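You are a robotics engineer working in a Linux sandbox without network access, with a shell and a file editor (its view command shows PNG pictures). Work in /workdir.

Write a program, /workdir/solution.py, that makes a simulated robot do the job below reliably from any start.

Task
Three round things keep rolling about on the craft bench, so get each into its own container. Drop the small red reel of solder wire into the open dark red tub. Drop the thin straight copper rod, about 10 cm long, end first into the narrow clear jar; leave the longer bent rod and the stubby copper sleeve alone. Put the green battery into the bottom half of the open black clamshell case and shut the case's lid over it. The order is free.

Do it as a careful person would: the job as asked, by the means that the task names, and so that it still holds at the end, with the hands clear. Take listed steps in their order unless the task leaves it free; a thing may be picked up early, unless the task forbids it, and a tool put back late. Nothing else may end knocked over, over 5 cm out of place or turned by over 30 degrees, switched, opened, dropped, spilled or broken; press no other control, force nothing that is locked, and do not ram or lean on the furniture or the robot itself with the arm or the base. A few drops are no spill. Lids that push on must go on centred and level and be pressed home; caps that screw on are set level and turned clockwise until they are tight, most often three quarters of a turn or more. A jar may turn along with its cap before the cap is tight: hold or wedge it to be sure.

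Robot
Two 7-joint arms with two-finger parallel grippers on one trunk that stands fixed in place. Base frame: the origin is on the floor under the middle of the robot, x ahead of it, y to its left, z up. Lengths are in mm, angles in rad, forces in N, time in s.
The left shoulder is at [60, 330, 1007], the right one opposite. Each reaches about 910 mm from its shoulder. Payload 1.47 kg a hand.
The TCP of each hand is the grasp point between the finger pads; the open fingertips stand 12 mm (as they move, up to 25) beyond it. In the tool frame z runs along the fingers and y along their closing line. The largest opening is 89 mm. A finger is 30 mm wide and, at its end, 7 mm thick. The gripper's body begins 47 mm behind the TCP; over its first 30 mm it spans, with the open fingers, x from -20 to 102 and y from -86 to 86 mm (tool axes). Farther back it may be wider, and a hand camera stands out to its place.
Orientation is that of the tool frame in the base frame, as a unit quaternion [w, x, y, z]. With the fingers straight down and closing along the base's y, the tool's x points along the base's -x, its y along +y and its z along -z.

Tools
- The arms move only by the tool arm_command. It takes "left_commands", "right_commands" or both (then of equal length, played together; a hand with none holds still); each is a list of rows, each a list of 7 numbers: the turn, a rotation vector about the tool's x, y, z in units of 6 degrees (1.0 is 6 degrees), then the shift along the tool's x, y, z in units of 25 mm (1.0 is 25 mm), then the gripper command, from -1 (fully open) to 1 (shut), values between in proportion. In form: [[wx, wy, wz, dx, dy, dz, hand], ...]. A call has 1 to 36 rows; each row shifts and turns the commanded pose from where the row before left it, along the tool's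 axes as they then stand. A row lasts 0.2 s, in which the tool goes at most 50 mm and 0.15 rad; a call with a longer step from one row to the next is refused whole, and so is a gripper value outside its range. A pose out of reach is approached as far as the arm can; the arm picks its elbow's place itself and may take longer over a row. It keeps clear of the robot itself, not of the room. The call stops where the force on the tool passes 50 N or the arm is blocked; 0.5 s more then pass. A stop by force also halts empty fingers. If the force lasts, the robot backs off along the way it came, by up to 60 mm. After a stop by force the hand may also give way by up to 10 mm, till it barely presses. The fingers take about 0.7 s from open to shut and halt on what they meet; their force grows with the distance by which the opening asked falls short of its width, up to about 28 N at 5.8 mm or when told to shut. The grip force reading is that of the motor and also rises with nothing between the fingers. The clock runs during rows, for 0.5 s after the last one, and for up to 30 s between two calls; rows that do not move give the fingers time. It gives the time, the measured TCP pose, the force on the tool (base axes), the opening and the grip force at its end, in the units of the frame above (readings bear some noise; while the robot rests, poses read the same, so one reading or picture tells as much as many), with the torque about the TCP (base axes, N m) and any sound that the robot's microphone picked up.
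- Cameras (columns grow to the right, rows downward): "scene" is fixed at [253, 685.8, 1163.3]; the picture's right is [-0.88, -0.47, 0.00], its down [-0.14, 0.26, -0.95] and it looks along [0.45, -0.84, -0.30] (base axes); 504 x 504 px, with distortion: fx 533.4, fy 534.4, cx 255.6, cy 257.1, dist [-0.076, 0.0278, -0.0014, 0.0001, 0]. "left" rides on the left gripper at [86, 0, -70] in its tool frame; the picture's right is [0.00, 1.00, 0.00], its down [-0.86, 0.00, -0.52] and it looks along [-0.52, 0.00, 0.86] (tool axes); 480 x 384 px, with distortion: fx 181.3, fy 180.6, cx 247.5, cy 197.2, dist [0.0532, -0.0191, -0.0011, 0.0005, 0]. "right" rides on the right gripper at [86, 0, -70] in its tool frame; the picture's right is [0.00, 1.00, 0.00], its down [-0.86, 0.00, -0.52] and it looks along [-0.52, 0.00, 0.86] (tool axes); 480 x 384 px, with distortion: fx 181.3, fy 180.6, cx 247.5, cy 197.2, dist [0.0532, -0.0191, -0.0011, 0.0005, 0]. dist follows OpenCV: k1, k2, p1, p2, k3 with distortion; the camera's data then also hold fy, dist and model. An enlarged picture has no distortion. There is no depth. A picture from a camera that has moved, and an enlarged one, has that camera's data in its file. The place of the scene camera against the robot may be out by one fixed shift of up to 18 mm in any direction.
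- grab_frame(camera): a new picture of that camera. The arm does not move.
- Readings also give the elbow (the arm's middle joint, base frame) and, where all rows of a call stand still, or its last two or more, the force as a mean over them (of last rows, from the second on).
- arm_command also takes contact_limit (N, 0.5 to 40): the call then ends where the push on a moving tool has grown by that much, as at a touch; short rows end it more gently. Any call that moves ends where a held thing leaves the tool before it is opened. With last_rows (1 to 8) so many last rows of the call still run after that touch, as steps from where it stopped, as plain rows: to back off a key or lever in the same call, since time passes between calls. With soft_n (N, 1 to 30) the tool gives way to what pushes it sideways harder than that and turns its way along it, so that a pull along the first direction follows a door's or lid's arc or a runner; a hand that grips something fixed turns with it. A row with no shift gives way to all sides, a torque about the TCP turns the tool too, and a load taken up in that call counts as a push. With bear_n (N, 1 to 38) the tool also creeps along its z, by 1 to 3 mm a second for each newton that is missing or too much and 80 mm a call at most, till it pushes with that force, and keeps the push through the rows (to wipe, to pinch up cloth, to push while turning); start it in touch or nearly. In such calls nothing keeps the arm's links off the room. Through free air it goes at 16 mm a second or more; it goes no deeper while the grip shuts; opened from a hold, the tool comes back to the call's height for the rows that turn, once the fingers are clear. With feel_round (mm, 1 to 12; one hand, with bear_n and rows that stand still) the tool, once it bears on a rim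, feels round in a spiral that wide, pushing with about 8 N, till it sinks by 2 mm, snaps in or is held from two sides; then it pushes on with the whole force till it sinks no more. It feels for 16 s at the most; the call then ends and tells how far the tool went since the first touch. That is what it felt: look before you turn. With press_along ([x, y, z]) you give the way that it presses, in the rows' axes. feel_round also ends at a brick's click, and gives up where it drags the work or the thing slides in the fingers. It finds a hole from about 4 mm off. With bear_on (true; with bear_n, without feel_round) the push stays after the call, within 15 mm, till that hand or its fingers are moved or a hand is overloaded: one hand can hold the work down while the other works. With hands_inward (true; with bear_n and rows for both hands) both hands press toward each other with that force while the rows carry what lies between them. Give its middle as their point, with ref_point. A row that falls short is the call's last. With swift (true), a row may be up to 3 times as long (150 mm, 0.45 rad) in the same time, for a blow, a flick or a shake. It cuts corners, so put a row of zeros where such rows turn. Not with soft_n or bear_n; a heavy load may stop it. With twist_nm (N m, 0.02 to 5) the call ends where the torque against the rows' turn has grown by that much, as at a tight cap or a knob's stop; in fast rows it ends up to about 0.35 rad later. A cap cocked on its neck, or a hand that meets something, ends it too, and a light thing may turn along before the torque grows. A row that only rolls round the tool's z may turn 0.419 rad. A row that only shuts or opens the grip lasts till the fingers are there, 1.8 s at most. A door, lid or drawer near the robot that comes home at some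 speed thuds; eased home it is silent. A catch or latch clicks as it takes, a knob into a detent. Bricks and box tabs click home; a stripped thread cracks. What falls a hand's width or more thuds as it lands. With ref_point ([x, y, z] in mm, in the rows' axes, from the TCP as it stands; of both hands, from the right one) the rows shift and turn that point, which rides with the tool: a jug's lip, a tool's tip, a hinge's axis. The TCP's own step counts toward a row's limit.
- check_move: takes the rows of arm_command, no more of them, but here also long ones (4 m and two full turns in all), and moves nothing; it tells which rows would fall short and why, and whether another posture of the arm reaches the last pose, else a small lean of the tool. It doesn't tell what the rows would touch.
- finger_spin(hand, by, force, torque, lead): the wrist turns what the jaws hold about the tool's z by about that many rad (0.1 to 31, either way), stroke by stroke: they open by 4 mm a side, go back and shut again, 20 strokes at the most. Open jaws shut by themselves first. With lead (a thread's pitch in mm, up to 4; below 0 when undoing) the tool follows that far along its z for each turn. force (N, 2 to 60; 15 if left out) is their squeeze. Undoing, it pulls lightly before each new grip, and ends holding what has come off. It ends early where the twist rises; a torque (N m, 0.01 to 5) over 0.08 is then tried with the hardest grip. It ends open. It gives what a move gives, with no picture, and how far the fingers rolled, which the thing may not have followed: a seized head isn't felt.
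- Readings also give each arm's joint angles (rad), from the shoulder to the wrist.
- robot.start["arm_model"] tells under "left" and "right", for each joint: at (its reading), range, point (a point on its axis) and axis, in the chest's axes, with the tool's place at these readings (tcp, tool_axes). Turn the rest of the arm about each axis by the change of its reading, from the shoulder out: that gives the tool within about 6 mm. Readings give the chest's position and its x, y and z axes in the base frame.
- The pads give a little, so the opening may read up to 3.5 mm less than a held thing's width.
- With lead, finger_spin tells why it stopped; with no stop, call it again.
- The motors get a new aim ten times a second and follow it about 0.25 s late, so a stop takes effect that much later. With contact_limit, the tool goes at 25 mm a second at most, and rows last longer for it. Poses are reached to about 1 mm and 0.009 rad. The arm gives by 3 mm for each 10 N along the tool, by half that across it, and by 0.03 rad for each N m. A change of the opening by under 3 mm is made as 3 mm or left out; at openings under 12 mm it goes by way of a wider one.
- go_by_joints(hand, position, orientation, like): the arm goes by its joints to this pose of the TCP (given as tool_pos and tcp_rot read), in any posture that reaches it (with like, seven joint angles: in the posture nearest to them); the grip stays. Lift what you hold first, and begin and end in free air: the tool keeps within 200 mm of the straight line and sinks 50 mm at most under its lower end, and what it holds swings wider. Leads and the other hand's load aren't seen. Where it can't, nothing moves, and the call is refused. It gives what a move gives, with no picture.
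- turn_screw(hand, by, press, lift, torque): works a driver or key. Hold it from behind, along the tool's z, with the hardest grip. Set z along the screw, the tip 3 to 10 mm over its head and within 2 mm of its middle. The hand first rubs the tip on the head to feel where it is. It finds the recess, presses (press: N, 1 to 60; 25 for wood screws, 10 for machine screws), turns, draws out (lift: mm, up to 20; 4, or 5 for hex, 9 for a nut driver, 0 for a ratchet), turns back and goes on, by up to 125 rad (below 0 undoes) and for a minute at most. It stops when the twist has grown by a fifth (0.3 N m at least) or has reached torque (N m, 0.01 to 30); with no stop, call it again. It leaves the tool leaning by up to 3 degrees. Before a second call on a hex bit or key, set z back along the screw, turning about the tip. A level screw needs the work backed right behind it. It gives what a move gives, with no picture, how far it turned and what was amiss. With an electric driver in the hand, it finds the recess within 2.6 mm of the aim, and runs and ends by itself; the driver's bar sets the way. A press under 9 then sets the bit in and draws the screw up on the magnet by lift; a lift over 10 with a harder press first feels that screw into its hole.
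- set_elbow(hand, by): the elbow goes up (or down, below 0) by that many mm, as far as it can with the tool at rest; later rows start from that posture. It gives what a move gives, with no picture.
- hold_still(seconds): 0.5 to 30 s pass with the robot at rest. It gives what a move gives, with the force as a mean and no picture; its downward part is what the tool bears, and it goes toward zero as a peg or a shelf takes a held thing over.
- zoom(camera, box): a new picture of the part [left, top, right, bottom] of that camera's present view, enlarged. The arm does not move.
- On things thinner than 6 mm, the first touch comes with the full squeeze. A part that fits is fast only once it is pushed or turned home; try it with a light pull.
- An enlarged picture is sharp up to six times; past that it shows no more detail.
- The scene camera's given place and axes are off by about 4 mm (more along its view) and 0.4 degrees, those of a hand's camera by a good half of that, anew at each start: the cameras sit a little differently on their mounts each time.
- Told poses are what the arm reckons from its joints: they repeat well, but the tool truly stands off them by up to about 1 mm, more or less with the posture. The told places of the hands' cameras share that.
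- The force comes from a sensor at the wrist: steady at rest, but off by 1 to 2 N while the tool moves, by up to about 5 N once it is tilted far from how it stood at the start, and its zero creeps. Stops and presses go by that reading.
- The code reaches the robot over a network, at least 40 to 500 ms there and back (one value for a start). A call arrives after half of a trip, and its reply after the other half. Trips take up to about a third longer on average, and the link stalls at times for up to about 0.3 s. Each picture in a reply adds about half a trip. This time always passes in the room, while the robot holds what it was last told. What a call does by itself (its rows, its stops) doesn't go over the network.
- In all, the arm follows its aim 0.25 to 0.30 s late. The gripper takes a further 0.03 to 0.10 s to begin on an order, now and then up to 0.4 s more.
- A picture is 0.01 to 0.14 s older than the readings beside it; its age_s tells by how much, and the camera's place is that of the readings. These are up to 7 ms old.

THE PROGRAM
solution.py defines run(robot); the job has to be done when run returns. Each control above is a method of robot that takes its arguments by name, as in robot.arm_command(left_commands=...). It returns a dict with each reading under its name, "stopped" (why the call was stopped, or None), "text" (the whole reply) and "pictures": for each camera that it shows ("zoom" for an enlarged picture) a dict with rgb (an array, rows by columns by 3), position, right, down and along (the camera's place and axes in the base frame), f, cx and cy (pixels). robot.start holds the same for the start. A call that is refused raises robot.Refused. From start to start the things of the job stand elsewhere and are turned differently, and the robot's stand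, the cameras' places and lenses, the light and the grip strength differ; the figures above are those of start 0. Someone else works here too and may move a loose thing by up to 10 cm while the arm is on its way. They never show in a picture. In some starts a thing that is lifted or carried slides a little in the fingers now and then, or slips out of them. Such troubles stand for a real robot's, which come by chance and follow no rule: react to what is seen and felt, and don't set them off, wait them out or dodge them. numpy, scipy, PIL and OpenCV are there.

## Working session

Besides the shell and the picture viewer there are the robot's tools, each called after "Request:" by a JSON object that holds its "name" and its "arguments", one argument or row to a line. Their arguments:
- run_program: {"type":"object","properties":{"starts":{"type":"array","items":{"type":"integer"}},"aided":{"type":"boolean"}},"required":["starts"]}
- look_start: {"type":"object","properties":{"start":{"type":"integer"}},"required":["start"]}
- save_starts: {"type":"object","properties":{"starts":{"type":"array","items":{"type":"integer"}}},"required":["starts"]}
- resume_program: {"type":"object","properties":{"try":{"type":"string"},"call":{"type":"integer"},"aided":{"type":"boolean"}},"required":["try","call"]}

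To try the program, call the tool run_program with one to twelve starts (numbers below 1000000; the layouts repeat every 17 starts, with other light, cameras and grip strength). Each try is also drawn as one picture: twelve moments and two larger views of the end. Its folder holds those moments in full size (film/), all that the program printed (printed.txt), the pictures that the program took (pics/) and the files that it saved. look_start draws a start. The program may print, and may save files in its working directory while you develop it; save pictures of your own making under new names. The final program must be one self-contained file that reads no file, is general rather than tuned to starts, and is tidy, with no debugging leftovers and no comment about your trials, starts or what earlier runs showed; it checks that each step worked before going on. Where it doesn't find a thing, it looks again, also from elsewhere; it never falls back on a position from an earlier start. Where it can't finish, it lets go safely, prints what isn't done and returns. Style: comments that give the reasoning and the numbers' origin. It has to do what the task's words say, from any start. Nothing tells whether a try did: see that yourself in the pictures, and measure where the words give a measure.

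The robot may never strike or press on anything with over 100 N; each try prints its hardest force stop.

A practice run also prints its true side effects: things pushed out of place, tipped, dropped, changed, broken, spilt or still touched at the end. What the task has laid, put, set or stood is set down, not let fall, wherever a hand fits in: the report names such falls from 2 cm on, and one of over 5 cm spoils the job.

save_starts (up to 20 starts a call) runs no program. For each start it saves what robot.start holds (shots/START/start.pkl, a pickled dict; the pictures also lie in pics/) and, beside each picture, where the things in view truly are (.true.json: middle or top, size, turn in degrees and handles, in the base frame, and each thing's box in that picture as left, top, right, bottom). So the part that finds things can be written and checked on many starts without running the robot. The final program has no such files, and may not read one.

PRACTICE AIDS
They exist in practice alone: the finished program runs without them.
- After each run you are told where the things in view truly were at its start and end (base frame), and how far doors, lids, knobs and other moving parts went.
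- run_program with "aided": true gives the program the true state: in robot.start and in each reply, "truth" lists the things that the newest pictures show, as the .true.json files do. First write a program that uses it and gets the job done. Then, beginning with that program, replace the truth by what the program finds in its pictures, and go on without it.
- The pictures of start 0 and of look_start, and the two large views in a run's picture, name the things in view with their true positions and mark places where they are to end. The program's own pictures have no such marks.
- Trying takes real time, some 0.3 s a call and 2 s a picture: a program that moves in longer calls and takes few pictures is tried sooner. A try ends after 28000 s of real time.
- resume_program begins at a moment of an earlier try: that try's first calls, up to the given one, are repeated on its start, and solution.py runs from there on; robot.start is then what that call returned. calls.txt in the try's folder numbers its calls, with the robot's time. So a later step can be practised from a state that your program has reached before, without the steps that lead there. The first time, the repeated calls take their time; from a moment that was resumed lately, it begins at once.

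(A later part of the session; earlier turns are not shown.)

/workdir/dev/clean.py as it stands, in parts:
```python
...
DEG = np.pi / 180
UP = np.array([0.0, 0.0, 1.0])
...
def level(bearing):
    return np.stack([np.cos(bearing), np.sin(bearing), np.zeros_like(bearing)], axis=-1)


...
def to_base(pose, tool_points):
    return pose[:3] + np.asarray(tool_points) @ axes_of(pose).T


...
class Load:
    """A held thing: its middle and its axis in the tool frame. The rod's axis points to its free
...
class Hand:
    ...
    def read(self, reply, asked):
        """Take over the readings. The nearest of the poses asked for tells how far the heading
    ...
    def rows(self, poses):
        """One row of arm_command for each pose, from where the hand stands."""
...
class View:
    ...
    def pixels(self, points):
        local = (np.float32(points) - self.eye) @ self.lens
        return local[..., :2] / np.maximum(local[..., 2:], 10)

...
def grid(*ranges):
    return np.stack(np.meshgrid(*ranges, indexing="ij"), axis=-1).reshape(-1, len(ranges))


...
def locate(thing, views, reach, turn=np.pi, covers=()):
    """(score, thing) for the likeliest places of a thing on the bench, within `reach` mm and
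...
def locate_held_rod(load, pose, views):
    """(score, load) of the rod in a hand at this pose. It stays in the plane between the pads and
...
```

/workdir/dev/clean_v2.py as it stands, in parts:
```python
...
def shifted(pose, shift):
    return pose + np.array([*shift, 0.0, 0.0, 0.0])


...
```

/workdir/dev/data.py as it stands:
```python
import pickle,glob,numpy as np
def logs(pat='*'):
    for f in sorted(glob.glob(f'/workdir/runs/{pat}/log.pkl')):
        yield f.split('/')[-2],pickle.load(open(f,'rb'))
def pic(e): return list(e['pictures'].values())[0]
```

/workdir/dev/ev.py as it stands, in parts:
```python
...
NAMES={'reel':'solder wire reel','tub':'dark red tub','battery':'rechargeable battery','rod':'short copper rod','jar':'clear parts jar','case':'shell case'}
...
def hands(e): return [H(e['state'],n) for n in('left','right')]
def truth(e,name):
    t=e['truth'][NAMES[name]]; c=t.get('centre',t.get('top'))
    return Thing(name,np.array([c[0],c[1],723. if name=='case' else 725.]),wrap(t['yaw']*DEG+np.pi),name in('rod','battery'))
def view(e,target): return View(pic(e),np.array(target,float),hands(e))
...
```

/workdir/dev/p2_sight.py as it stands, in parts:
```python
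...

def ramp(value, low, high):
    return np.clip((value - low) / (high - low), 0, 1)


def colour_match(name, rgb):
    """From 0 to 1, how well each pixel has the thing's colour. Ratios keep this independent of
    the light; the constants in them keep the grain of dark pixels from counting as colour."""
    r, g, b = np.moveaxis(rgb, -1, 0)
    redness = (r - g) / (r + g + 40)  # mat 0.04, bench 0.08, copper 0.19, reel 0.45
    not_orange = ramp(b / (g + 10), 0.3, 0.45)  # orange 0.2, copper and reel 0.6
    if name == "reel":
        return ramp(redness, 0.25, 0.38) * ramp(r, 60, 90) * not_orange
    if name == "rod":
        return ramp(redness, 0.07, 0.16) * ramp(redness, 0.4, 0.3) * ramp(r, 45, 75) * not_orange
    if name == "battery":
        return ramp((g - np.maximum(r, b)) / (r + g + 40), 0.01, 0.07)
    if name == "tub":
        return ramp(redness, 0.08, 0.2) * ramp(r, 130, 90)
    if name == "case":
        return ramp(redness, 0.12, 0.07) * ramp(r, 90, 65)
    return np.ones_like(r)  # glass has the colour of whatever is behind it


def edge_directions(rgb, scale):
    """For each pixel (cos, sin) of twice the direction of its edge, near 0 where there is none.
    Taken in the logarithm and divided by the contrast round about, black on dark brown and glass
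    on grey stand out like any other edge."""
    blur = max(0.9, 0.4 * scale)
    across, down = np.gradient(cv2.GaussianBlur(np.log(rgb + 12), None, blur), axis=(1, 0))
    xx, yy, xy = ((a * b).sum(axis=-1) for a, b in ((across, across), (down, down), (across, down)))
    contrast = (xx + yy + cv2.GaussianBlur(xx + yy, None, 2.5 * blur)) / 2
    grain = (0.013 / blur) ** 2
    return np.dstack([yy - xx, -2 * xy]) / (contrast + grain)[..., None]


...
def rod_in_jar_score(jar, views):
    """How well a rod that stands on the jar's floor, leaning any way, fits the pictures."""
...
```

View /workdir/pics/m.png

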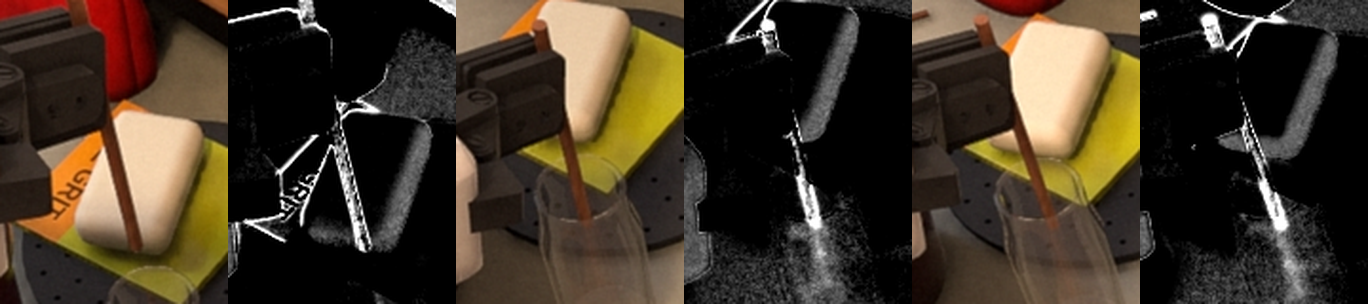

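```bash
cd /workdir/dev; ls -la . | head -60; ls ../runs/*/log.pkl | wc -l; ls -d ../runs/*/log.pkl | cut -d/ -f3 | tr '\n' ' '; echo; cat t13.py; cat margins.py; ls ../shots | wc -l; nproc; df -h /workdir | tail -1
```

```text
total 436
drwxr-xr-x 2 agent agent  4096 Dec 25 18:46 .
drwxr-xr-x 8 agent agent  4096 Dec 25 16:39 ..
-rw-r--r-- 1 agent agent  3941 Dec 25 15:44 base.py
-rwxr-xr-x 1 agent agent   413 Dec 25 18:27 build.sh
-rw-r--r-- 1 agent agent 67174 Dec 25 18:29 clean.py
-rw-r--r-- 1 agent agent 60480 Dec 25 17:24 clean_v1.py
-rw-r--r-- 1 agent agent 67174 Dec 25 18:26 clean_v2.py
-rw-r--r-- 1 agent agent   222 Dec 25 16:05 data.py
-rw-r--r-- 1 agent agent   623 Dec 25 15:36 e1.py
-rw-r--r-- 1 agent agent   827 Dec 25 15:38 e2.py
-rw-r--r-- 1 agent agent  1630 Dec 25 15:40 e3.py
-rw-r--r-- 1 agent agent  1204 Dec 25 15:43 e4.py
-rw-r--r-- 1 agent agent  2559 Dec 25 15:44 e5.py
-rw-r--r-- 1 agent agent  1509 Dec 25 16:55 ev.py
-rw-r--r-- 1 agent agent  2680 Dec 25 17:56 feas.py
-rw-r--r-- 1 agent agent  2121 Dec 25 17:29 feas2.py
-rw-r--r-- 1 agent agent   928 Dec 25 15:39 g.py
-rw-r--r-- 1 agent agent   629 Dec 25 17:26 margins.py
-rw-r--r-- 1 agent agent   748 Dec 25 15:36 montage.py
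-rw-r--r-- 1 agent agent 17347 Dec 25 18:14 p1_geometry.py
-rw-r--r-- 1 agent agent 15253 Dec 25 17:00 p2_sight.py
-rw-r--r-- 1 agent agent 11433 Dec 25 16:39 p3_old.py
-rw-r--r-- 1 agent agent 13733 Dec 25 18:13 p3_work.py
-rw-r--r-- 1 agent agent  7964 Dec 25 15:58 p4_aided.py
-rw-r--r-- 1 agent agent 20841 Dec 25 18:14 p4_job.py
-rw-r--r-- 1 agent agent  3706 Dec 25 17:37 p5_spy.py
-rw-r--r-- 1 agent agent  2651 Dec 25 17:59 p6_sabotage.py
-rw-r--r-- 1 agent agent  1567 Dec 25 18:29 p7_reel_side.py
-rw-r--r-- 1 agent agent  1119 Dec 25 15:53 plantest.py
-rw-r--r-- 1 agent agent  1279 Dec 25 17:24 stats.py
-rw-r--r-- 1 agent agent   321 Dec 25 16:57 t1.py
-rw-r--r-- 1 agent agent  1295 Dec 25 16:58 t10.py
-rw-r--r-- 1 agent agent  1022 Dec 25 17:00 t11.py
-rw-r--r-- 1 agent agent   381 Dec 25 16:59 t12.py
-rw-r--r-- 1 agent agent   733 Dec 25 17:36 t13.py
-rw-r--r-- 1 agent agent  1173 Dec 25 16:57 t2.py
-rw-r--r-- 1 agent agent  1155 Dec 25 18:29 t20.py
-rw-r--r-- 1 agent agent   781 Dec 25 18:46 t21.py
-rw-r--r-- 1 agent agent  1684 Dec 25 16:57 t3.py
-rw-r--r-- 1 agent agent   301 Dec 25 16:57 t4.py
-rw-r--r-- 1 agent agent   794 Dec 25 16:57 t5.py
-rw-r--r-- 1 agent agent   541 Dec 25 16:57 t6.py
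-rw-r--r-- 1 agent agent  1109 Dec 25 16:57 t7.py
-rw-r--r-- 1 agent agent  1492 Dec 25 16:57 t8.py
-rw-r--r-- 1 agent agent  1083 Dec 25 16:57 t9.py
50
008_start1 008_start16 009_start1 009_start12 009_start13 009_start14 009_start2 009_start3 009_start4 009_start5 009_start7 009_start9 010_start6 010_start7 011_start12 011_start3 011_start6 011_start7 012_start100 012_start101 012_start102 012_start103 012_start104 012_start105 012_start106 012_start107 012_start108 012_start109 012_start110 012_start111 013_start120 013_start121 013_start122 013_start123 013_start124 013_start125 014_start122 014_start125 014_start126 014_start127 014_start128 014_start129 016_start130 016_start131 016_start132 016_start133 017_start130 017_start131 017_start132 017_start133 
exec(open('/workdir/dev/ev.py').read())
exec(open('/workdir/dev/clean.py').read())
import collections
L=Lookout.__new__(Lookout); L.bench=724.5
names=sys.argv[2].split(',')
for name,log in logs(sys.argv[1]):
    es=[e for e in log if 'survey' in e['tag']]
    for k in range(0,min(len(es),8),4):
        cams=[[view(e,[700,0,725]) for e in es[k+j:k+j+2]] for j in (0,2)]
        L.things={}; L.homes={}
        for n in names:
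            T=truth(es[k+3],n); t0=time.time()
            r=L.sightings(Thing(n,np.array([700,0,724.5])),560,cams)
            print(name,es[k]['n'],n,[([round(s,2) for s,_ in f],int(np.linalg.norm((f[0][1].foot-T.foot)[:2])),int(wrap(f[0][1].bearing-T.bearing)/DEG)) for f in r],round(time.time()-t0,1))
import sys,glob,re,collections,numpy as np
D=collections.defaultdict(list)
for f in sorted(sum((glob.glob(f'/workdir/runs/{p}/notes.txt') for p in sys.argv[1:]),[])):
    run=f.split('/')[-2]; L=open(f).read().split('\n')
    for a,b in zip(L,L[1:]):
        m=re.match(r'(\d+)  loc has_moved (\w+) (lying)? (\d) 9 (\S+)',a); k=re.match(r'(\d+)  loc has_moved (\w+) (lying)? (\d) 130 (\S+) next (\S+)',b)
        if m and k: D[m[2]].append((round(max(float(k[6]),0)-float(m[5]),2),round(float(k[5])-float(m[5]),2),float(m[5]),run[4:],m[1]))
for k,v in D.items(): print(k,sorted(v)[::-1][:4],'|',sorted(v,key=lambda a:-a[1])[:3])
17
2
/dev/vda        252G  4.4G   77G   6% /
```

```bash
cd /workdir/dev; cat ev.py; cat t11.py; cat stats.py; python3 stats.py '01[1-7]*' | cut -c1-220; ls ../runs/015_start200/pics | head -5; cat ../runs/015_start200/pics/*zoom.json | head -c 700
```

```text
import sys,time; sys.path.insert(0,'/workdir/dev')
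from data import *; from montage import montage
exec(open('/workdir/dev/p1_geometry.py').read()+open('/workdir/dev/p2_sight.py').read())
np.set_printoptions(suppress=True,linewidth=200,precision=2)
NAMES={'reel':'solder wire reel','tub':'dark red tub','battery':'rechargeable battery','rod':'short copper rod','jar':'clear parts jar','case':'shell case'}
class H:
    def __init__(s,st,n):
        w,x,y,z=st[n+'_tcp_rot']; s.pose=pose_from(np.array(st[n+'_tool_pos']),Rotation.from_quat([x,y,z,w]).as_matrix(),0); s.width=st[n+'_gripper_width']; s.name=n
def hands(e): return [H(e['state'],n) for n in('left','right')]
def truth(e,name):
    t=e['truth'][NAMES[name]]; c=t.get('centre',t.get('top'))
    return Thing(name,np.array([c[0],c[1],723. if name=='case' else 725.]),wrap(t['yaw']*DEG+np.pi),name in('rod','battery'))
def view(e,target): return View(pic(e),np.array(target,float),hands(e))
def overlay(v,model,middle,axis,gamma=0.8):
    im=(255*(v.rgb/255)**gamma).astype(np.uint8)
    across=unit(np.cross(UP if model.name=='case' else v.eye-middle,axis)); F=np.stack([axis,across,np.cross(axis,across)])
    for parts,c in ((model.curves,(0,255,255)),([model.inside],(255,255,0)),(model.outside,(255,0,255))):
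        for part in parts:
            for u in v.pixels(middle+part@F): cv2.circle(im,tuple(int(x) for x in np.clip(u*16,-1e5,1e5).round()),12,c,-1,cv2.LINE_AA,4)
    return im
def entry(log,n): return [e for e in log if e['n']==n][0]
exec(open('/workdir/dev/ev.py').read())
_bf=best_fits
LAST=[]
def best_fits(*a):
    r=_bf(*a); LAST[:]=r; return r
for name,log in logs(sys.argv[1]):
    for e in log:
        if 'sight_rod' in e['tag']:
            jar=truth(e,'jar'); v=view(e,jar.foot+UP*92); h=[h for h in hands(e) if h.name!=e['kw']['camera']][0]
            s,J=locate(jar,[v],10)[0]; f=locate(jar,[v],130); fa=max([s for s,t in f if np.linalg.norm(t.foot-jar.foot)>16],default=0)
            off=[locate(replace(jar,foot=jar.foot+d),[v],10)[0][0] for d in ([60,0,0],[-60,0,0],[0,60,0],[0,-60,0],[0,90,0],[0,-90,0])]
            v.eye+=jar.foot-J.foot
            s2,l=locate_held_rod(Load('rod',None,level(17*DEG)[[0,2,1]],6,None),h.pose,[v]); T=e['truth'][NAMES['rod']]
            print(name,e['n'],f'jar {s:.2f} false {fa:.2f} off {max(off):.2f}',(J.foot-jar.foot)[:2],f'rod {s2:.2f}',to_base(h.pose,l.middle)-T['centre'],round(np.arctan2(l.axis[2],l.axis[0])/DEG),T['tilt'],[(round(s,2),int(b[0]),int(b[1]),int(b[2]/DEG)) for s,b in LAST[:5]])
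import sys,glob,re,collections,numpy as np
D=collections.defaultdict(list)
for f in sorted(sum((glob.glob(f'/workdir/runs/{p}/notes.txt') for p in sys.argv[1:]),[])):
    run=f.split('/')[-2]; L=open(f).read().split('\n')
    for l in L:
        m=re.match(r'(\d+)  loc (\S+) (\w+) (lying)? (\d) (\d+) (\S+) next (\S+) \[ *(\S+) +(\S+)\]',l)
        if m:
            n,who,name,ly,nv,reach,s,nx,ex,ey=m.groups(); e=np.hypot(float(ex),float(ey))
            D[(who,name,ly or '',nv,reach if who=='has_moved' else '', 'ok' if e<16 else 'far')].append((float(s),float(nx),e,run,n))
        m=re.match(r'(\d+)  held (\S+) .*err \[ *(\S+) +(\S+) +(\S+)\]',l)
        if m: D[('held','','','','','')].append((float(m[2]),0,np.hypot(float(m[3]),float(m[4])),run,m[1]))
        m=re.match(r'(\d+)  injar (\S+)',l)
        if m: D[('injar','','','','',float(m[2])>.4 and 'ok' or 'far')].append((float(m[2]),0,0,run,m[1]))
for k,v in sorted(D.items()):
    lo=min(v); hi=max(v); nx=max(v,key=lambda a:a[1]); e=max(v,key=lambda a:a[2])
    print(' '.join(k).ljust(36),str(len(v)).rjust(4),f'score {lo[0]:.2f}({lo[3][4:]}:{lo[4]}) med {np.median([a[0] for a in v]):.2f} max {hi[0]:.2f}({hi[3][4:]}:{hi[4]}) next {nx[1]:.2f}'+(f' err {e[2]:.0f}({e[3][4:]}:{e[4]})' if k[-1]!='far' else ''))
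<genexpr> battery lying 2  far         13 score 0.67(start122:128) med 0.84 max 0.91(start120:153) next 0.35
<genexpr> battery lying 2  ok         371 score 0.18(start125:233) med 0.89 max 0.97(start122:166) next 0.34 err 16(start128:146)
<genexpr> case  2  far                 10 score 0.38(start125:214) med 0.64 max 0.67(start128:69) next 0.00
<genexpr> case  2  ok                 430 score 0.34(start127:6) med 0.67 max 0.94(start122:6) next 0.00 err 15(start124:62)
<genexpr> jar  1  ok                  462 score 0.35(start101:127) med 0.50 max 0.59(start123:7) next 0.28 err 12(start133:183)
<genexpr> reel  2  far                  4 score 0.14(start133:38) med 0.17 max 0.35(start131:38) next 0.13
<genexpr> reel  2  ok                 100 score 0.09(start133:38) med 0.88 max 0.99(start132:30) next 0.35 err 9(start133:38)
<genexpr> reel lying 2  far             4 score 0.34(start133:38) med 0.34 max 0.51(start132:30) next 0.31
<genexpr> reel lying 2  ok            100 score 0.16(start130:38) med 0.45 max 0.86(start131:38) next 0.60 err 15(start128:8)
<genexpr> rod lying 2  far              2 score 0.35(start122:130) med 0.48 max 0.62(start122:130) next 0.00
<genexpr> rod lying 2  ok             502 score 0.55(start122:130) med 0.94 max 0.97(start128:180) next 0.60 err 13(start120:129)
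<genexpr> tub  2  far                   1 score 0.73(start125:130) med 0.73 max 0.73(start125:130) next 0.00
<genexpr> tub  2  ok                  395 score 0.30(start132:258) med 0.75 max 0.93(start124:6) next 0.37 err 16(start125:100)
find battery lying 2  ok               76 score 0.85(start108:63) med 0.91 max 0.95(start102:85) next 0.00 err 14(start102:63)
find case  2  ok                      108 score 0.54(start111:30) med 0.73 max 0.97(start109:39) next 0.66 err 12(start106:39)
find jar  4  ok                        84 score 0.26(start101:125) med 0.48 max 0.58(start104:6) next 0.28 err 7(start109:71)
find reel  2  far                       4 score 0.00(start111:32) med 0.07 max 0.15(start111:32) next 0.15
find reel  2  ok                       34 score 0.78(start103:8) med 0.89 max 0.97(start6:8) next 0.38 err 5(start7:8)
find reel lying 2  far                  4 score 0.00(start111:32) med 0.09 max 0.21(start111:32) next 0.20
find reel lying 2  ok                  34 score 0.50(start105:8) med 0.60 max 0.66(start7:8) next 0.64 err 15(start12:8)
find rod lying 2  ok                  136 score 0.82(start7:43) med 0.95 max 0.97(start108:10) next 0.71 err 6(start7:75)
find tub  2  ok                        36 score 0.38(start101:6) med 0.79 max 0.93(start107:6) next 0.40 err 15(start105:6)
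has_moved battery lying 1 130 ok       63 score 0.50(start108:70) med 0.86 max 0.91(start120:48) next 0.00 err 13(start125:48)
has_moved battery lying 1 9 ok         63 score 0.50(start108:70) med 0.86 max 0.91(start120:48) next 0.00 err 13(start125:48)
has_moved case  2 130 far               2 score 0.38(start106:60) med 0.40 max 0.41(start130:90) next 0.41
has_moved case  2 130 ok               91 score 0.38(start127:165) med 0.54 max 0.73(start103:103) next 0.57 err 13(start133:190)
has_moved case  2 9 ok                 93 score 0.37(start127:165) med 0.54 max 0.73(start103:103) next 0.00 err 13(start133:190)
has_moved jar  1 130 ok                72 score 0.32(start120:227) med 0.50 max 0.60(start125:139) next 0.37 err 8(start105:114)
has_moved jar  1 9 ok                  72 score 0.32(start120:227) med 0.50 max 0.60(start125:139) next 0.36 err 8(start105:114)
has_moved reel  1 130 ok               36 score 0.33(start132:15) med 0.76 max 0.83(start121:39) next 0.32 err 6(start127:15)
has_moved reel  1 9 ok                 36 score 0.33(start132:15) med 0.76 max 0.83(start121:39) next 0.00 err 6(start127:15)
has_moved reel lying 1 130 far          1 score 0.36(start133:45) med 0.36 max 0.36(start133:45) next 0.35
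has_moved reel lying 1 130 ok           1 score 0.32(start131:45) med 0.32 max 0.32(start131:45) next 0.21 err 4(start131:45)
has_moved reel lying 1 9 ok             2 score 0.31(start133:45) med 0.32 max 0.32(start131:45) next 0.00 err 7(start133:45)
has_moved rod lying 1 130 ok           63 score 0.76(start120:134) med 0.89 max 0.96(start122:247) next 0.60 err 7(start120:134)
has_moved rod lying 1 9 ok             63 score 0.76(start122:233) med 0.89 max 0.96(start122:247) next 0.00 err 7(start120:134)
has_moved tub  2 130 ok                62 score 0.25(start129:27) med 0.41 max 0.66(start102:24) next 0.35 err 15(start110:27)
has_moved tub  2 9 ok                  62 score 0.25(start129:27) med 0.41 max 0.66(start102:24) next 0.36 err 15(start129:27)
held                                   72 score 0.41(start132:136) med 0.74 max 0.93(start105:111) next 0.00 err 7(start127:242)
injar     far                         194 score 0.00(start129:10) med 0.04 max 0.15(start7:43) next 0.00
injar     ok                           31 score 0.61(start127:263) med 0.74 max 0.85(start110:129) next 0.00 err 0(start12:129)
is_inside battery lying 1  ok          31 score 0.84(start125:185) med 0.87 max 0.93(start122:188) next 0.00 err 9(start133:174)
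is_inside battery lying 2  far        266 score 0.00(start133:118) med 0.05 max 0.15(start109:8) next 0.13
is_inside reel  2  far                 85 score 0.00(start129:8) med 0.00 max 0.07(start111:32) next 0.04
is_inside reel  2  ok                   1 score 0.10(start111:32) med 0.10 max 0.10(start111:32) next 0.07 err 13(start111:32)
is_inside reel lying 1  far             2 score 0.43(start131:61) med 0.43 max 0.44(start133:61) next 0.42
is_inside reel lying 1  ok             29 score 0.36(start128:31) med 0.50 max 0.61(start102:31) next 0.37 err 11(start125:31)
is_inside reel lying 2  far            84 score 0.00(start129:8) med 0.00 max 0.07(start132:8) next 0.01
is_inside reel lying 2  ok              4 score 0.17(start111:32) med 0.22 max 0.40(start111:42) next 0.30 err 4(start111:32)
sightings battery lying 2  far          6 score 0.67(start122:128) med 0.88 max 0.91(start120:127) next 0.42
sightings battery lying 2  ok         186 score 0.18(start125:233) med 0.89 max 0.97(start122:166) next 0.17 err 14(start133:152)
sightings case  2  far                  6 score 0.64(start128:176) med 0.64 max 0.67(start128:69) next 0.62
sightings case  2  ok                 214 score 0.55(start126:183) med 0.78 max 0.94(start122:164) next 0.67 err 12(start120:125)
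sightings jar  4  ok                  147 score 0.32(start120:238) med 0.45 max 0.59(start124:117) next 0.35 err 9(start128:6)
sightings reel  2  far                  2 score 0.15(start133:38) med 0.25 max 0.35(start131:38) next 0.24
sightings reel  2  ok                  50 score 0.09(start133:38) med 0.88 max 0.99(start132:30) next 0.38 err 9(start133:38)
sightings reel lying 2  far             1 score 0.51(start132:30) med 0.51 max 0.51(start132:30) next 0.48
sightings reel lying 2  ok             51 score 0.44(start133:38) med 0.58 max 0.86(start131:38) next 0.63 err 16(start128:8)
sightings rod lying 2  far              1 score 0.62(start122:130) med 0.62 max 0.62(start122:130) next 0.58
sightings rod lying 2  ok             251 score 0.65(start122:296) med 0.94 max 0.97(start128:148) next 0.73 err 13(start120:129)
sightings tub  2  far                   1 score 0.73(start125:130) med 0.73 max 0.73(start125:130) next 0.00
sightings tub  2  ok                  197 score 0.30(start132:258) med 0.74 max 0.93(start124:6) next 0.47 err 16(start125:100)
000_left.json
000_left.png
000_right.json
000_right.png
000_scene.json
{"position": [520.3, 199.9, 1116.0], "right": [-0.0005, -1.0, 0.0018], "down": [-0.9886, 0.0003, -0.1507], "along": [0.1507, -0.0018, -0.9886], "f": 366.6, "cx": 474.4, "cy": 333.5, "age_s": 0.133}{"position": [520.3, 199.9, 1116.1], "right": [-0.0005, -1.0, 0.0017], "down": [-0.9886, 0.0003, -0.1508], "along": [0.1508, -0.0017, -0.9886], "f": 370.3, "cx": 36.7, "cy": 333.0, "age_s": 0.132}{"position": [520.9, -199.7, 1116.3], "right": [0.0022, -1.0, 0.0035], "down": [-0.9875, -0.0027, -0.1576], "along": [0.1576, -0.0032, -0.9875], "f": 366.6, "cx": 474.4, "cy": 333.5, "age_s": 0.125}{"position": [520.9, -199.7, 1116.3], "right": [0.0022, -1.0, 0.0035],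 "down": [-0.9875, -0.0027, -0.1576], "
```

```bash
cd /workdir/dev; cat data.py; cat > t22.py <<'EOF'
exec(open('/workdir/dev/ev.py').read())
seen=set(); rows=[]
for name,log in logs('01[1-7]*'):
    st=name.split('start')[1]
    if st in seen and not name.startswith('017'): continue
    if name.startswith('016'): continue
    seen.add(st)
    es=[e for e in log if 'survey' in e['tag']][:4]
    out=[]
    for cam,e in (('L',es[1]),('R',es[2])):
        v=view(e,[700,0,725]); R=truth(e,'reel').foot
        def col(P,q=None):
            u=v.pixels(np.array(P)).round().astype(int); ok=(u[:,0]>=0)&(u[:,0]<480)&(u[:,1]>=0)&(u[:,1]<384); u=u[ok]
            return np.median(v.rgb[u[:,1],u[:,0]],0).astype(int) if len(u) else np.zeros(3,int)
        mat=col(R+grid(np.arange(-30,30,5.),np.arange(55,100,5.),[0.]))
        reel=col(R+UP*28+18*level(np.arange(0,6.2,.3)))
        out.append((mat,reel))
    rows.append((name,out))
for name,out in sorted(rows,key=lambda r:r[1][1][0][2]/r[1][1][0][0]):
    print(name[4:].ljust(9),' | '.join(f"{m} g/r {m[1]/m[0]:.2f} b/g {m[2]/m[1]:.2f} reel {r} {r[2]/(r[1]+10):.2f}" for m,r in out))
EOF
python3 t22.py
```

```text
import pickle,glob,numpy as np
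def logs(pat='*'):
    for f in sorted(glob.glob(f'/workdir/runs/{pat}/log.pkl')):
        yield f.split('/')[-2],pickle.load(open(f,'rb'))
def pic(e): return list(e['pictures'].values())[0]
start124  [141 130 105] g/r 0.92 b/g 0.81 reel [137  37  24] 0.51 | [175 151 119] g/r 0.86 b/g 0.79 reel [180  48  34] 0.59
start132  [167 152 126] g/r 0.91 b/g 0.83 reel [197  53  35] 0.56 | [200 173 143] g/r 0.86 b/g 0.83 reel [236  71  56] 0.69
start3    [154 141 114] g/r 0.92 b/g 0.81 reel [158  43  27] 0.51 | [163 144 117] g/r 0.88 b/g 0.81 reel [164  45  33] 0.60
start7    [170 155 131] g/r 0.91 b/g 0.85 reel [160  42  29] 0.56 | [184 162 135] g/r 0.88 b/g 0.83 reel [170  51  38] 0.62
start108  [180 160 128] g/r 0.89 b/g 0.80 reel [176  48  32] 0.55 | [180 163 134] g/r 0.91 b/g 0.82 reel [179  51  37] 0.61
start109  [164 150 120] g/r 0.91 b/g 0.80 reel [141  38  25] 0.52 | [143 131 107] g/r 0.92 b/g 0.82 reel [126  38  28] 0.58
start127  [165 154 130] g/r 0.93 b/g 0.84 reel [170  48  33] 0.57 | [170 153 129] g/r 0.90 b/g 0.84 reel [169  47  36] 0.63
start102  [157 143 113] g/r 0.91 b/g 0.79 reel [164  43  27] 0.51 | [158 148 120] g/r 0.94 b/g 0.81 reel [161  46  35] 0.62
start110  [161 146 120] g/r 0.91 b/g 0.82 reel [162  41  28] 0.55 | [155 141 118] g/r 0.91 b/g 0.84 reel [161  46  34] 0.61
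start133  [185 167 136] g/r 0.90 b/g 0.81 reel [219  59  38] 0.55 | [201 185 154] g/r 0.92 b/g 0.83 reel [238  69  51] 0.65
start123  [179 166 133] g/r 0.93 b/g 0.80 reel [183  51  32] 0.52 | [168 155 129] g/r 0.92 b/g 0.83 reel [168  49  36] 0.61
start12   [176 161 131] g/r 0.91 b/g 0.81 reel [207  58  37] 0.54 | [173 159 133] g/r 0.92 b/g 0.84 reel [201  59  44] 0.64
start125  [134 124  98] g/r 0.93 b/g 0.79 reel [132  34  21] 0.48 | [159 150 123] g/r 0.94 b/g 0.82 reel [166  49  36] 0.61
start101  [196 173 145] g/r 0.88 b/g 0.84 reel [230  62  42] 0.58 | [210 189 163] g/r 0.90 b/g 0.86 reel [244  73  59] 0.71
start128  [158 145 119] g/r 0.92 b/g 0.82 reel [169  45  30] 0.55 | [170 159 132] g/r 0.94 b/g 0.83 reel [183  53  39] 0.62
start121  [165 151 123] g/r 0.92 b/g 0.81 reel [173  45  29] 0.53 | [175 162 137] g/r 0.93 b/g 0.85 reel [179  56  44] 0.67
start111  [180 157 126] g/r 0.87 b/g 0.80 reel [194  48  30] 0.52 | [162 151 127] g/r 0.93 b/g 0.84 reel [177  49  36] 0.61
start107  [177 166 136] g/r 0.94 b/g 0.82 reel [181  50  33] 0.55 | [168 157 133] g/r 0.93 b/g 0.85 reel [173  55  42] 0.65
start103  [132 122 100] g/r 0.92 b/g 0.82 reel [120  31  20] 0.49 | [131 125 106] g/r 0.95 b/g 0.85 reel [121  38  28] 0.58
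start100  [134 124 101] g/r 0.93 b/g 0.81 reel [158  40  25] 0.50 | [166 158 135] g/r 0.95 b/g 0.85 reel [193  56  44] 0.67
start120  [157 143 121] g/r 0.91 b/g 0.85 reel [142  38  26] 0.54 | [156 146 127] g/r 0.94 b/g 0.87 reel [142  45  36] 0.65
start106  [156 149 130] g/r 0.96 b/g 0.87 reel [163  44  31] 0.57 | [175 164 143] g/r 0.94 b/g 0.87 reel [181  57  45] 0.67
start130  [155 144 121] g/r 0.93 b/g 0.84 reel [156  41  27] 0.53 | [195 187 162] g/r 0.96 b/g 0.87 reel [201  63  52] 0.71
start105  [192 168 144] g/r 0.88 b/g 0.86 reel [202  53  37] 0.59 | [201 190 167] g/r 0.95 b/g 0.88 reel [204  65  53] 0.71
start104  [202 187 158] g/r 0.93 b/g 0.84 reel [208  58  40] 0.59 | [145 139 123] g/r 0.96 b/g 0.88 reel [148  46  38] 0.68
start126  [140 135 115] g/r 0.96 b/g 0.85 reel [133  35  24] 0.53 | [153 153 131] g/r 1.00 b/g 0.86 reel [146  49  38] 0.64
start129  [147 141 116] g/r 0.96 b/g 0.82 reel [157  42  27] 0.52 | [187 189 164] g/r 1.01 b/g 0.87 reel [195  67  55] 0.71
start6    [149 142 129] g/r 0.95 b/g 0.91 reel [161  43  31] 0.58 | [158 151 139] g/r 0.96 b/g 0.92 reel [169  52  44] 0.71
start122  [171 162 135] g/r 0.95 b/g 0.83 reel [175  48  32] 0.55 | [154 155 137] g/r 1.01 b/g 0.88 reel [158  53  44] 0.70
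start131  [180 161 130] g/r 0.89 b/g 0.81 reel [212  57  36] 0.54 | [143 146 130] g/r 1.02 b/g 0.89 reel [167  54  45] 0.70
```

```bash
cd /workdir/dev; cat > t23.py <<'EOF'
exec(open('/workdir/dev/ev.py').read())
import pickle
# cache the entries needed for colour tuning
E=[]; seen=set()
for name,log in logs('01[0-7]*'):
    if name.startswith('016'): continue
    for k,e in enumerate(log):
        if 'sight_rod' in e['tag']: E.append(('held',name,e))
        elif 'is_inside' in e['tag'] and k>=len(log)-2: E.append(('injar',name,e))
    es=[e for e in log if 'survey' in e['tag']][:4]
    if name.split('start')[1] not in seen:
        seen.add(name.split('start')[1]); E+=[('survey',name,e) for e in es]
pickle.dump(E,open('/workdir/dev/cache.pkl','wb')); print(len(E))
EOF
python3 t23.py; cat > t24.py <<'EOF'
exec(open('/workdir/dev/ev.py').read())
import pickle
E=pickle.load(open('/workdir/dev/cache.pkl','rb'))
rod=[];org=[]
for kind,name,e in E:
    if kind!='held': continue
    jar=truth(e,'jar'); v=view(e,jar.foot+UP*92); h=[h for h in hands(e) if h.name!=e['kw']['camera']][0]
    s,J=locate(jar,[v],10)[0]; v.eye+=jar.foot-J.foot
    s2,l=locate_held_rod(Load('rod',None,level(17*DEG)[[0,2,1]],6,None),h.pose,[v])
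    u=v.pixels(to_base(h.pose,l.middle+np.outer(np.arange(0,25,1.),l.axis))).round().astype(int)
    c=np.median(v.rgb[u[:,1],u[:,0]],0); r,g,b=c
    R,G,B=np.moveaxis(cv2.blur(v.rgb,(3,3)),-1,0); m=((R-G)/(R+G+40)>.12)&(B/(G+10)<.33)&(R>110)&(G>55)
    m=ndimage.binary_erosion(m,iterations=2); o=v.rgb[m]
    oo=np.percentile((o[:,2]+10)/(o[:,1]+10),[10,50,95]) if len(o)>30 else None
    rod.append((round(s2,2),name[4:],e['n'],e['kw']['camera'],c.astype(int).tolist(),f'red {(r-g)/(r+g+40):.2f} b {b/(g+10):.2f} b2 {(b+10)/(g+10):.2f}',len(o),np.median(o,0) if len(o) else None,oo))
rod.sort(key=lambda r:r[0])
for r in rod[:22]+rod[-5:]: print(*r)
EOF
python3 t24.py
```

```text
268
0.4 start132 136 right [90, 47, 27] red 0.24 b 0.47 b2 0.65 32 [229.5 123.5  13. ] [0.15 0.17 0.46]
0.44 start132 192 right [104, 54, 30] red 0.25 b 0.47 b2 0.62 25 [253. 139.  16.] None
0.45 start132 247 right [98, 50, 25] red 0.26 b 0.42 b2 0.58 0 None None
0.5 start132 244 right [87, 41, 19] red 0.27 b 0.37 b2 0.57 396 [243. 137.  37.] [0.21 0.32 0.4 ]
0.53 start132 189 right [89, 41, 20] red 0.28 b 0.39 b2 0.59 285 [241. 133.  28.] [0.16 0.27 0.4 ]
0.56 start101 114 right [95, 50, 27] red 0.24 b 0.45 b2 0.62 1 [237. 140.  26.] None
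0.58 start3 114 right [89, 47, 24] red 0.24 b 0.42 b2 0.60 9 [194. 101.   8.] None
0.59 start12 114 right [86, 46, 22] red 0.23 b 0.39 b2 0.57 12 [191.  115.5  23. ] None
0.59 start132 133 right [95, 44, 22] red 0.28 b 0.41 b2 0.59 272 [245.  136.   28.5] [0.16 0.26 0.4 ]
0.61 start123 223 right [95, 52, 26] red 0.23 b 0.42 b2 0.58 14 [210.5 119.5  12. ] None
0.63 start12 111 right [82, 42, 23] red 0.24 b 0.44 b2 0.63 382 [177.5 110.5  31. ] [0.28 0.35 0.41]
0.64 start125 142 right [82, 47, 24] red 0.21 b 0.42 b2 0.60 54 [210. 119.  11.] [0.14 0.17 0.2 ]
0.65 start100 111 right [75, 41, 23] red 0.22 b 0.45 b2 0.65 355 [193. 114.  26.] [0.19 0.29 0.4 ]
0.65 start127 248 right [91, 51, 28] red 0.22 b 0.46 b2 0.62 4 [213.5 115.   12.5] None
0.66 start102 100 right [88, 48, 24] red 0.23 b 0.41 b2 0.59 510 [207. 122.  29.] [0.16 0.3  0.4 ]
0.66 start121 260 right [92, 50, 26] red 0.23 b 0.43 b2 0.60 18 [231. 135.  17.] None
0.68 start104 114 right [81, 46, 25] red 0.21 b 0.45 b2 0.62 0 None None
0.68 start108 136 right [98, 52, 28] red 0.24 b 0.45 b2 0.61 3 [218. 119.  14.] None
0.68 start110 114 right [94, 50, 27] red 0.24 b 0.45 b2 0.62 20 [211. 118.  11.] None
0.68 start125 139 right [87, 48, 26] red 0.22 b 0.45 b2 0.62 319 [215. 125.  30.] [0.16 0.29 0.41]
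0.68 start125 150 left [71, 42, 25] red 0.19 b 0.48 b2 0.67 1649 [176. 103.  26.] [0.18 0.31 0.42]
0.69 start100 114 right [80, 45, 23] red 0.21 b 0.42 b2 0.60 11 [202. 115.  14.] None
0.9 start6 238 right [198, 130, 90] red 0.18 b 0.64 b2 0.71 343 [205. 126.  26.] [0.22 0.28 0.4 ]
0.91 start6 114 right [193, 125, 88] red 0.19 b 0.65 b2 0.73 385 [203. 126.  26.] [0.22 0.3  0.4 ]
0.92 start6 269 right [204, 134, 94] red 0.19 b 0.65 b2 0.72 328 [206. 127.  26.] [0.22 0.28 0.4 ]
0.93 start6 207 right [180, 119, 83] red 0.18 b 0.64 b2 0.72 406 [188. 116.  27.] [0.22 0.31 0.4 ]
0.93 start105 111 right [110, 60, 36] red 0.24 b 0.51 b2 0.66 309 [254. 162.  44.] [0.24 0.31 0.38]
```

```bash
cd /workdir/dev; python3 - <<'EOF'
p='p2_sight.py'; s=open(p).read()
s=s.replace("    not_orange = ramp(b / (g + 10), 0.3, 0.45)  # orange 0.2, copper and reel 0.6\n",
"    not_orange = ramp((b + 10) / (g + 10), 0.38, 0.5)  # orange 0.3, copper in the shade 0.6, reel 0.7\n")
s=s.replace("ramp(redness, 0.4, 0.3)","ramp(redness, 0.42, 0.33)").replace("bench 0.08, copper 0.19, reel 0.45","bench 0.08, copper 0.18 to 0.28, reel 0.45")
open(p,'w').write(s)
EOF
cat > t25.py <<'EOF'
exec(open('/workdir/dev/ev.py').read())
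import pickle
src=open('/workdir/dev/clean_v2.py').read(); old={}; exec(src[src.index('def ramp'):src.index('def edge_directions')],{'np':np},old)
old['colour_match'].__globals__['ramp']=ramp
new=colour_match
E=pickle.load(open('/workdir/dev/cache.pkl','rb'))
what=sys.argv[1]
res={0:[],1:[]}
ent=[x for x in E if x[0]==what]
for k,(kind,name,e) in enumerate(ent):
  for which,colour_match in enumerate((old['colour_match'],new)):
    if kind=='held':
        jar=truth(e,'jar'); v=view(e,jar.foot+UP*92); h=[h for h in hands(e) if h.name!=e['kw']['camera']][0]
        s,J=locate(jar,[v],10)[0]; v.eye+=jar.foot-J.foot
        L=Load('rod',None,level(17*DEG)[[0,2,1]],6,None)
        s2,l=locate_held_rod(L,h.pose,[v]); T=e['truth'][NAMES['rod']]; d=to_base(h.pose,l.middle)-T['centre']
        false=max(locate_held_rod(L,shifted(h.pose,sh),[v])[0] for sh in ([25,25,0],[-25,-25,0]) )
        res[which].append((s2,np.hypot(*d[:2]),abs(d[2]),false,name,e['n']))
    elif kind=='survey' and k%2==0:
        vs=[view(x[2],[700,0,725]) for x in ent[k:k+2]]; row=[]
        for n in ('rod','reel'):
            T=truth(e,n); f=locate(replace(T,foot=np.array([700,0,725.])),vs,560)
            row+=[max([s for s,t in f if np.linalg.norm(t.foot-T.foot)<16],default=0),max([s for s,t in f if np.linalg.norm(t.foot-T.foot)>=30],default=0)]
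        res[which].append((*row,name,e['n']))
    elif kind=='injar' and k%2==0:
        jar=truth(e,'jar'); vs=[view(x[2],jar.middle) for x in ent[k:k+2]]
        res[which].append((rod_in_jar_score(jar,vs),0,0,0,name,e['n']))
for w in (0,1):
    A=np.array([r[:4] for r in res[w]]); print(what,'old new'.split()[w],len(A),'min',A.min(0),'p10',np.percentile(A,10,axis=0),'med',np.median(A,0),'max',A.max(0))
    print('   ',[(round(r[0],2),r[4][4:],r[5]) for r in sorted(res[w])[:5]])
EOF
(python3 t25.py held; python3 t25.py injar) > o1.txt 2>&1 & python3 t25.py survey; wait; cat o1.txt
```

```text
survey old 60 min [0.82 0.   0.78 0.  ] p10 [0.91 0.   0.8  0.  ] med [0.94 0.55 0.89 0.3 ] max [0.97 0.71 0.98 0.38]
    [(0.82, 'start124', 5), (0.83, 'start7', 5), (0.84, 'start132', 5), (0.9, 'start111', 3), (0.91, 'start106', 3)]
survey new 60 min [0.83 0.   0.78 0.  ] p10 [0.91 0.   0.8  0.  ] med [0.95 0.55 0.89 0.32] max [0.97 0.67 0.98 0.4 ]
    [(0.83, 'start124', 5), (0.85, 'start7', 5), (0.87, 'start132', 5), (0.9, 'start111', 3), (0.91, 'start106', 3)]
held old 90 min [0.4  0.14 0.01 0.24] p10 [0.61 0.47 0.4  0.33] med [0.76 1.6  2.2  0.65] max [ 0.93  4.97 24.25  0.92]
    [(0.4, 'start132', 136), (0.44, 'start132', 192), (0.45, 'start132', 247), (0.5, 'start132', 244), (0.53, 'start132', 189)]
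held new 90 min [0.52 0.16 0.04 0.24] p10 [0.73 0.46 0.31 0.33] med [0.84 1.5  1.99 0.77] max [ 0.94  4.62 10.67  0.95]
    [(0.52, 'start132', 192), (0.52, 'start132', 136), (0.61, 'start132', 247), (0.69, 'start125', 150), (0.69, 'start111', 110)]
injar old 29 min [0.01 0.   0.   0.  ] p10 [0.52 0.   0.   0.  ] med [0.73 0.   0.   0.  ] max [0.85 0.   0.   0.  ]
    [(0.01, 'start122', 295), (0.02, 'start6', 283), (0.15, 'start7', 237), (0.62, 'start127', 262), (0.64, 'start128', 233)]
injar new 29 min [0.01 0.   0.   0.  ] p10 [0.53 0.   0.   0.  ] med [0.74 0.   0.   0.  ] max [0.87 0.   0.   0.  ]
    [(0.01, 'start122', 295), (0.02, 'start6', 283), (0.15, 'start7', 237), (0.62, 'start127', 262), (0.65, 'start128', 233)]
```

```bash
cd /workdir/dev; cat > t26.py <<'EOF'
exec(open('/workdir/dev/ev.py').read())
import pickle
E=[x for x in pickle.load(open('/workdir/dev/cache.pkl','rb')) if x[0]=='survey']
def tint(views,lo=0.6,br=70):
    px=np.vstack([v.rgb.reshape(-1,3) for v in views]); px=px[(px.min(1)>lo*px.max(1))&(px.max(1)<250)]
    px=px[px[:,1]>=np.percentile(px[:,1],br)]
    return np.median(px/px[:,1:2],axis=0)
rows=[]
for k in range(0,len(E),2):
    vs=[view(x[2],[700,0,725]) for x in E[k:k+2]]; e=E[k][2]; left=e['kw']['camera']=='left'
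    v=vs[1] if left else vs[0]; R=truth(e,'reel').foot
    u=v.pixels(R+grid(np.arange(-30,30,5.),np.arange(55,100,5.),[0.])).round().astype(int); u=u[(u[:,0]>=0)&(u[:,0]<480)&(u[:,1]<384)]
    m=np.median(v.rgb[u[:,1],u[:,0]],0); m/=m[1]
    rows.append([left,m[0],m[2],*tint(vs)[::2],*tint(vs,.6,50)[::2],*tint(vs,.65,50)[::2],*tint(vs,.6,0)[::2]])
A=np.array(rows,float)
for side in (1,0):
    B=A[A[:,0]==side]; print('left' if side else 'right','mat',B[:,1:3].mean(0),B[:,1:3].std(0))
    for j in range(3,11,2): d=B[:,j:j+2]/B[:,1:3]; print('   ratio',np.round(d.mean(0),3).tolist(),np.round(d.std(0),3).tolist(),np.round(d.min(0),3).tolist(),np.round(d.max(0),3).tolist())
EOF
python3 t26.py
```

```text
left mat [1.09 0.83] [0.03 0.02]
   ratio [0.979, 1.024] [0.008, 0.009] [0.964, 0.999] [0.994, 1.042]
   ratio [0.979, 1.027] [0.007, 0.009] [0.965, 1.001] [0.993, 1.043]
   ratio [0.979, 1.026] [0.007, 0.009] [0.965, 1.0] [0.993, 1.042]
   ratio [0.989, 1.029] [0.006, 0.009] [0.978, 1.003] [1.003, 1.042]
right mat [1.07 0.85] [0.04 0.03]
   ratio [0.999, 1.011] [0.007, 0.009] [0.984, 0.988] [1.012, 1.03]
   ratio [1.017, 0.995] [0.013, 0.013] [0.995, 0.972] [1.05, 1.022]
   ratio [1.007, 1.003] [0.01, 0.012] [0.989, 0.976] [1.042, 1.028]
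   ratio [1.058, 0.988] [0.026, 0.016] [1.011, 0.96] [1.11, 1.029]
```

```bash
cd /workdir/dev; cat > t27.py <<'EOF'
exec(open('/workdir/dev/ev.py').read())
import pickle
E=pickle.load(open('/workdir/dev/cache.pkl','rb'))
def gains(views):
    px=np.vstack([v.rgb.reshape(-1,3) for v in views]); px=px[(px.min(1)>.6*px.max(1))&(px.max(1)<250)]
    px=px[px[:,1]>=np.percentile(px[:,1],70)]
    return np.float32([1.06,1,.86])/np.median(px/px[:,1:2],axis=0)
S=[x for x in E if x[0]=='survey']; G={}
for k in range(0,len(S),2): G[S[k][1].split('start')[1],S[k][2]['kw']['camera']]=gains([view(x[2],[700,0,725]) for x in S[k:k+2]])
what=sys.argv[1]
res={0:[],1:[]}
ent=[x for x in E if x[0]==what]
_view=view
for k,(kind,name,e) in enumerate(ent):
  for which in (0,1):
    def view(e,t):
        v=_view(e,t)
        if which: v.rgb*=G[name.split('start')[1],e['kw']['camera']]
        return v
    if kind=='held':
        jar=truth(e,'jar'); v=view(e,jar.foot+UP*92); h=[h for h in hands(e) if h.name!=e['kw']['camera']][0]
        s,J=locate(jar,[v],10)[0]; v.eye+=jar.foot-J.foot
        L=Load('rod',None,level(17*DEG)[[0,2,1]],6,None)
        s2,l=locate_held_rod(L,h.pose,[v]); T=e['truth'][NAMES['rod']]; d=to_base(h.pose,l.middle)-T['centre']
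        res[which].append((s2,np.hypot(*d[:2]),abs(d[2]),name,e['n']))
    elif kind=='survey' and k%2==0:
        vs=[view(x[2],[700,0,725]) for x in ent[k:k+2]]; row=[]
        for n in sys.argv[2].split(','):
            T=truth(e,n); f=locate(replace(T,foot=np.array([700,0,725.])),vs,560)
            row+=[max([s for s,t in f if np.linalg.norm(t.foot-T.foot)<20],default=0),max([s for s,t in f if np.linalg.norm(t.foot-T.foot)>=30],default=0)]
        res[which].append((*row,name,e['n']))
    elif kind=='injar' and k%2==0:
        jar=truth(e,'jar'); vs=[view(x[2],jar.middle) for x in ent[k:k+2]]
        res[which].append((rod_in_jar_score(jar,vs),0,0,0,name,e['n']))
for w in (0,1):
    A=np.array([r[:-2] for r in res[w]]); print(what,'plain balanced'.split()[w],len(A),'\n min',A.min(0),'\n p10',np.percentile(A,10,axis=0),'\n med',np.median(A,0),'\n max',A.max(0))
    print('   ',[(round(r[0],2),r[-2][4:],r[-1]) for r in sorted(res[w])[:6]])
EOF
(python3 t27.py held; python3 t27.py injar; python3 t27.py survey case) > o1.txt 2>&1 & python3 t27.py survey rod,reel,battery,tub; wait; cat o1.txt
```

```text
survey plain 60 
 min [0.83 0.   0.78 0.   0.84 0.   0.35 0.  ] 
 p10 [0.91 0.   0.8  0.   0.88 0.   0.72 0.  ] 
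 med [0.95 0.55 0.89 0.32 0.9  0.   0.81 0.  ] 
 max [0.97 0.67 0.98 0.4  0.93 0.   0.93 0.3 ]
    [(0.83, 'start124', 5), (0.85, 'start7', 5), (0.87, 'start132', 5), (0.9, 'start111', 3), (0.91, 'start106', 3), (0.91, 'start129', 5)]
survey balanced 60 
 min [0.91 0.   0.78 0.   0.88 0.   0.34 0.  ] 
 p10 [0.93 0.   0.8  0.   0.89 0.   0.71 0.  ] 
 med [0.95 0.55 0.9  0.32 0.91 0.   0.81 0.  ] 
 max [0.97 0.67 0.98 0.4  0.93 0.   0.93 0.3 ]
    [(0.91, 'start6', 5), (0.92, 'start126', 5), (0.92, 'start106', 3), (0.93, 'start120', 3), (0.93, 'start129', 5), (0.93, 'start7', 5)]
held plain 90 
 min [0.52 0.16 0.04] 
 p10 [0.73 0.46 0.31] 
 med [0.84 1.5  1.99] 
 max [ 0.94  4.62 10.67]
    [(0.52, 'start132', 192), (0.52, 'start132', 136), (0.61, 'start132', 247), (0.69, 'start125', 150), (0.69, 'start111', 110), (0.7, 'start109', 112)]
held balanced 90 
 min [0.68 0.2  0.02] 
 p10 [0.78 0.47 0.18] 
 med [0.85 1.4  1.97] 
 max [0.94 4.23 6.84]
    [(0.68, 'start125', 150), (0.75, 'start109', 112), (0.76, 'start132', 136), (0.76, 'start100', 111), (0.76, 'start132', 192), (0.77, 'start127', 248)]
injar plain 29 
 min [0.01 0.   0.   0.  ] 
 p10 [0.53 0.   0.   0.  ] 
 med [0.74 0.   0.   0.  ] 
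 max [0.87 0.   0.   0.  ]
    [(0.01, 'start122', 295), (0.02, 'start6', 283), (0.15, 'start7', 237), (0.62, 'start127', 262), (0.65, 'start128', 233), (0.66, 'start7', 132)]
injar balanced 29 
 min [0.02 0.   0.   0.  ] 
 p10 [0.51 0.   0.   0.  ] 
 med [0.76 0.   0.   0.  ] 
 max [0.87 0.   0.   0.  ]
    [(0.02, 'start122', 295), (0.02, 'start6', 283), (0.07, 'start7', 237), (0.61, 'start127', 262), (0.65, 'start128', 233), (0.68, 'start120', 241)]
survey plain 60 
 min [0.55 0.  ] 
 p10 [0.64 0.  ] 
 med [0.77 0.5 ] 
 max [0.96 0.65]
    [(0.55, 'start111', 3), (0.6, 'start126', 3), (0.6, 'start105', 3), (0.62, 'start128', 3), (0.63, 'start109', 3), (0.63, 'start106', 3)]
survey balanced 60 
 min [0.59 0.  ] 
 p10 [0.64 0.  ] 
 med [0.77 0.51] 
 max [0.96 0.65]
    [(0.59, 'start111', 3), (0.59, 'start126', 3), (0.62, 'start106', 3), (0.63, 'start128', 3), (0.63, 'start105', 3), (0.64, 'start109', 3)]
```

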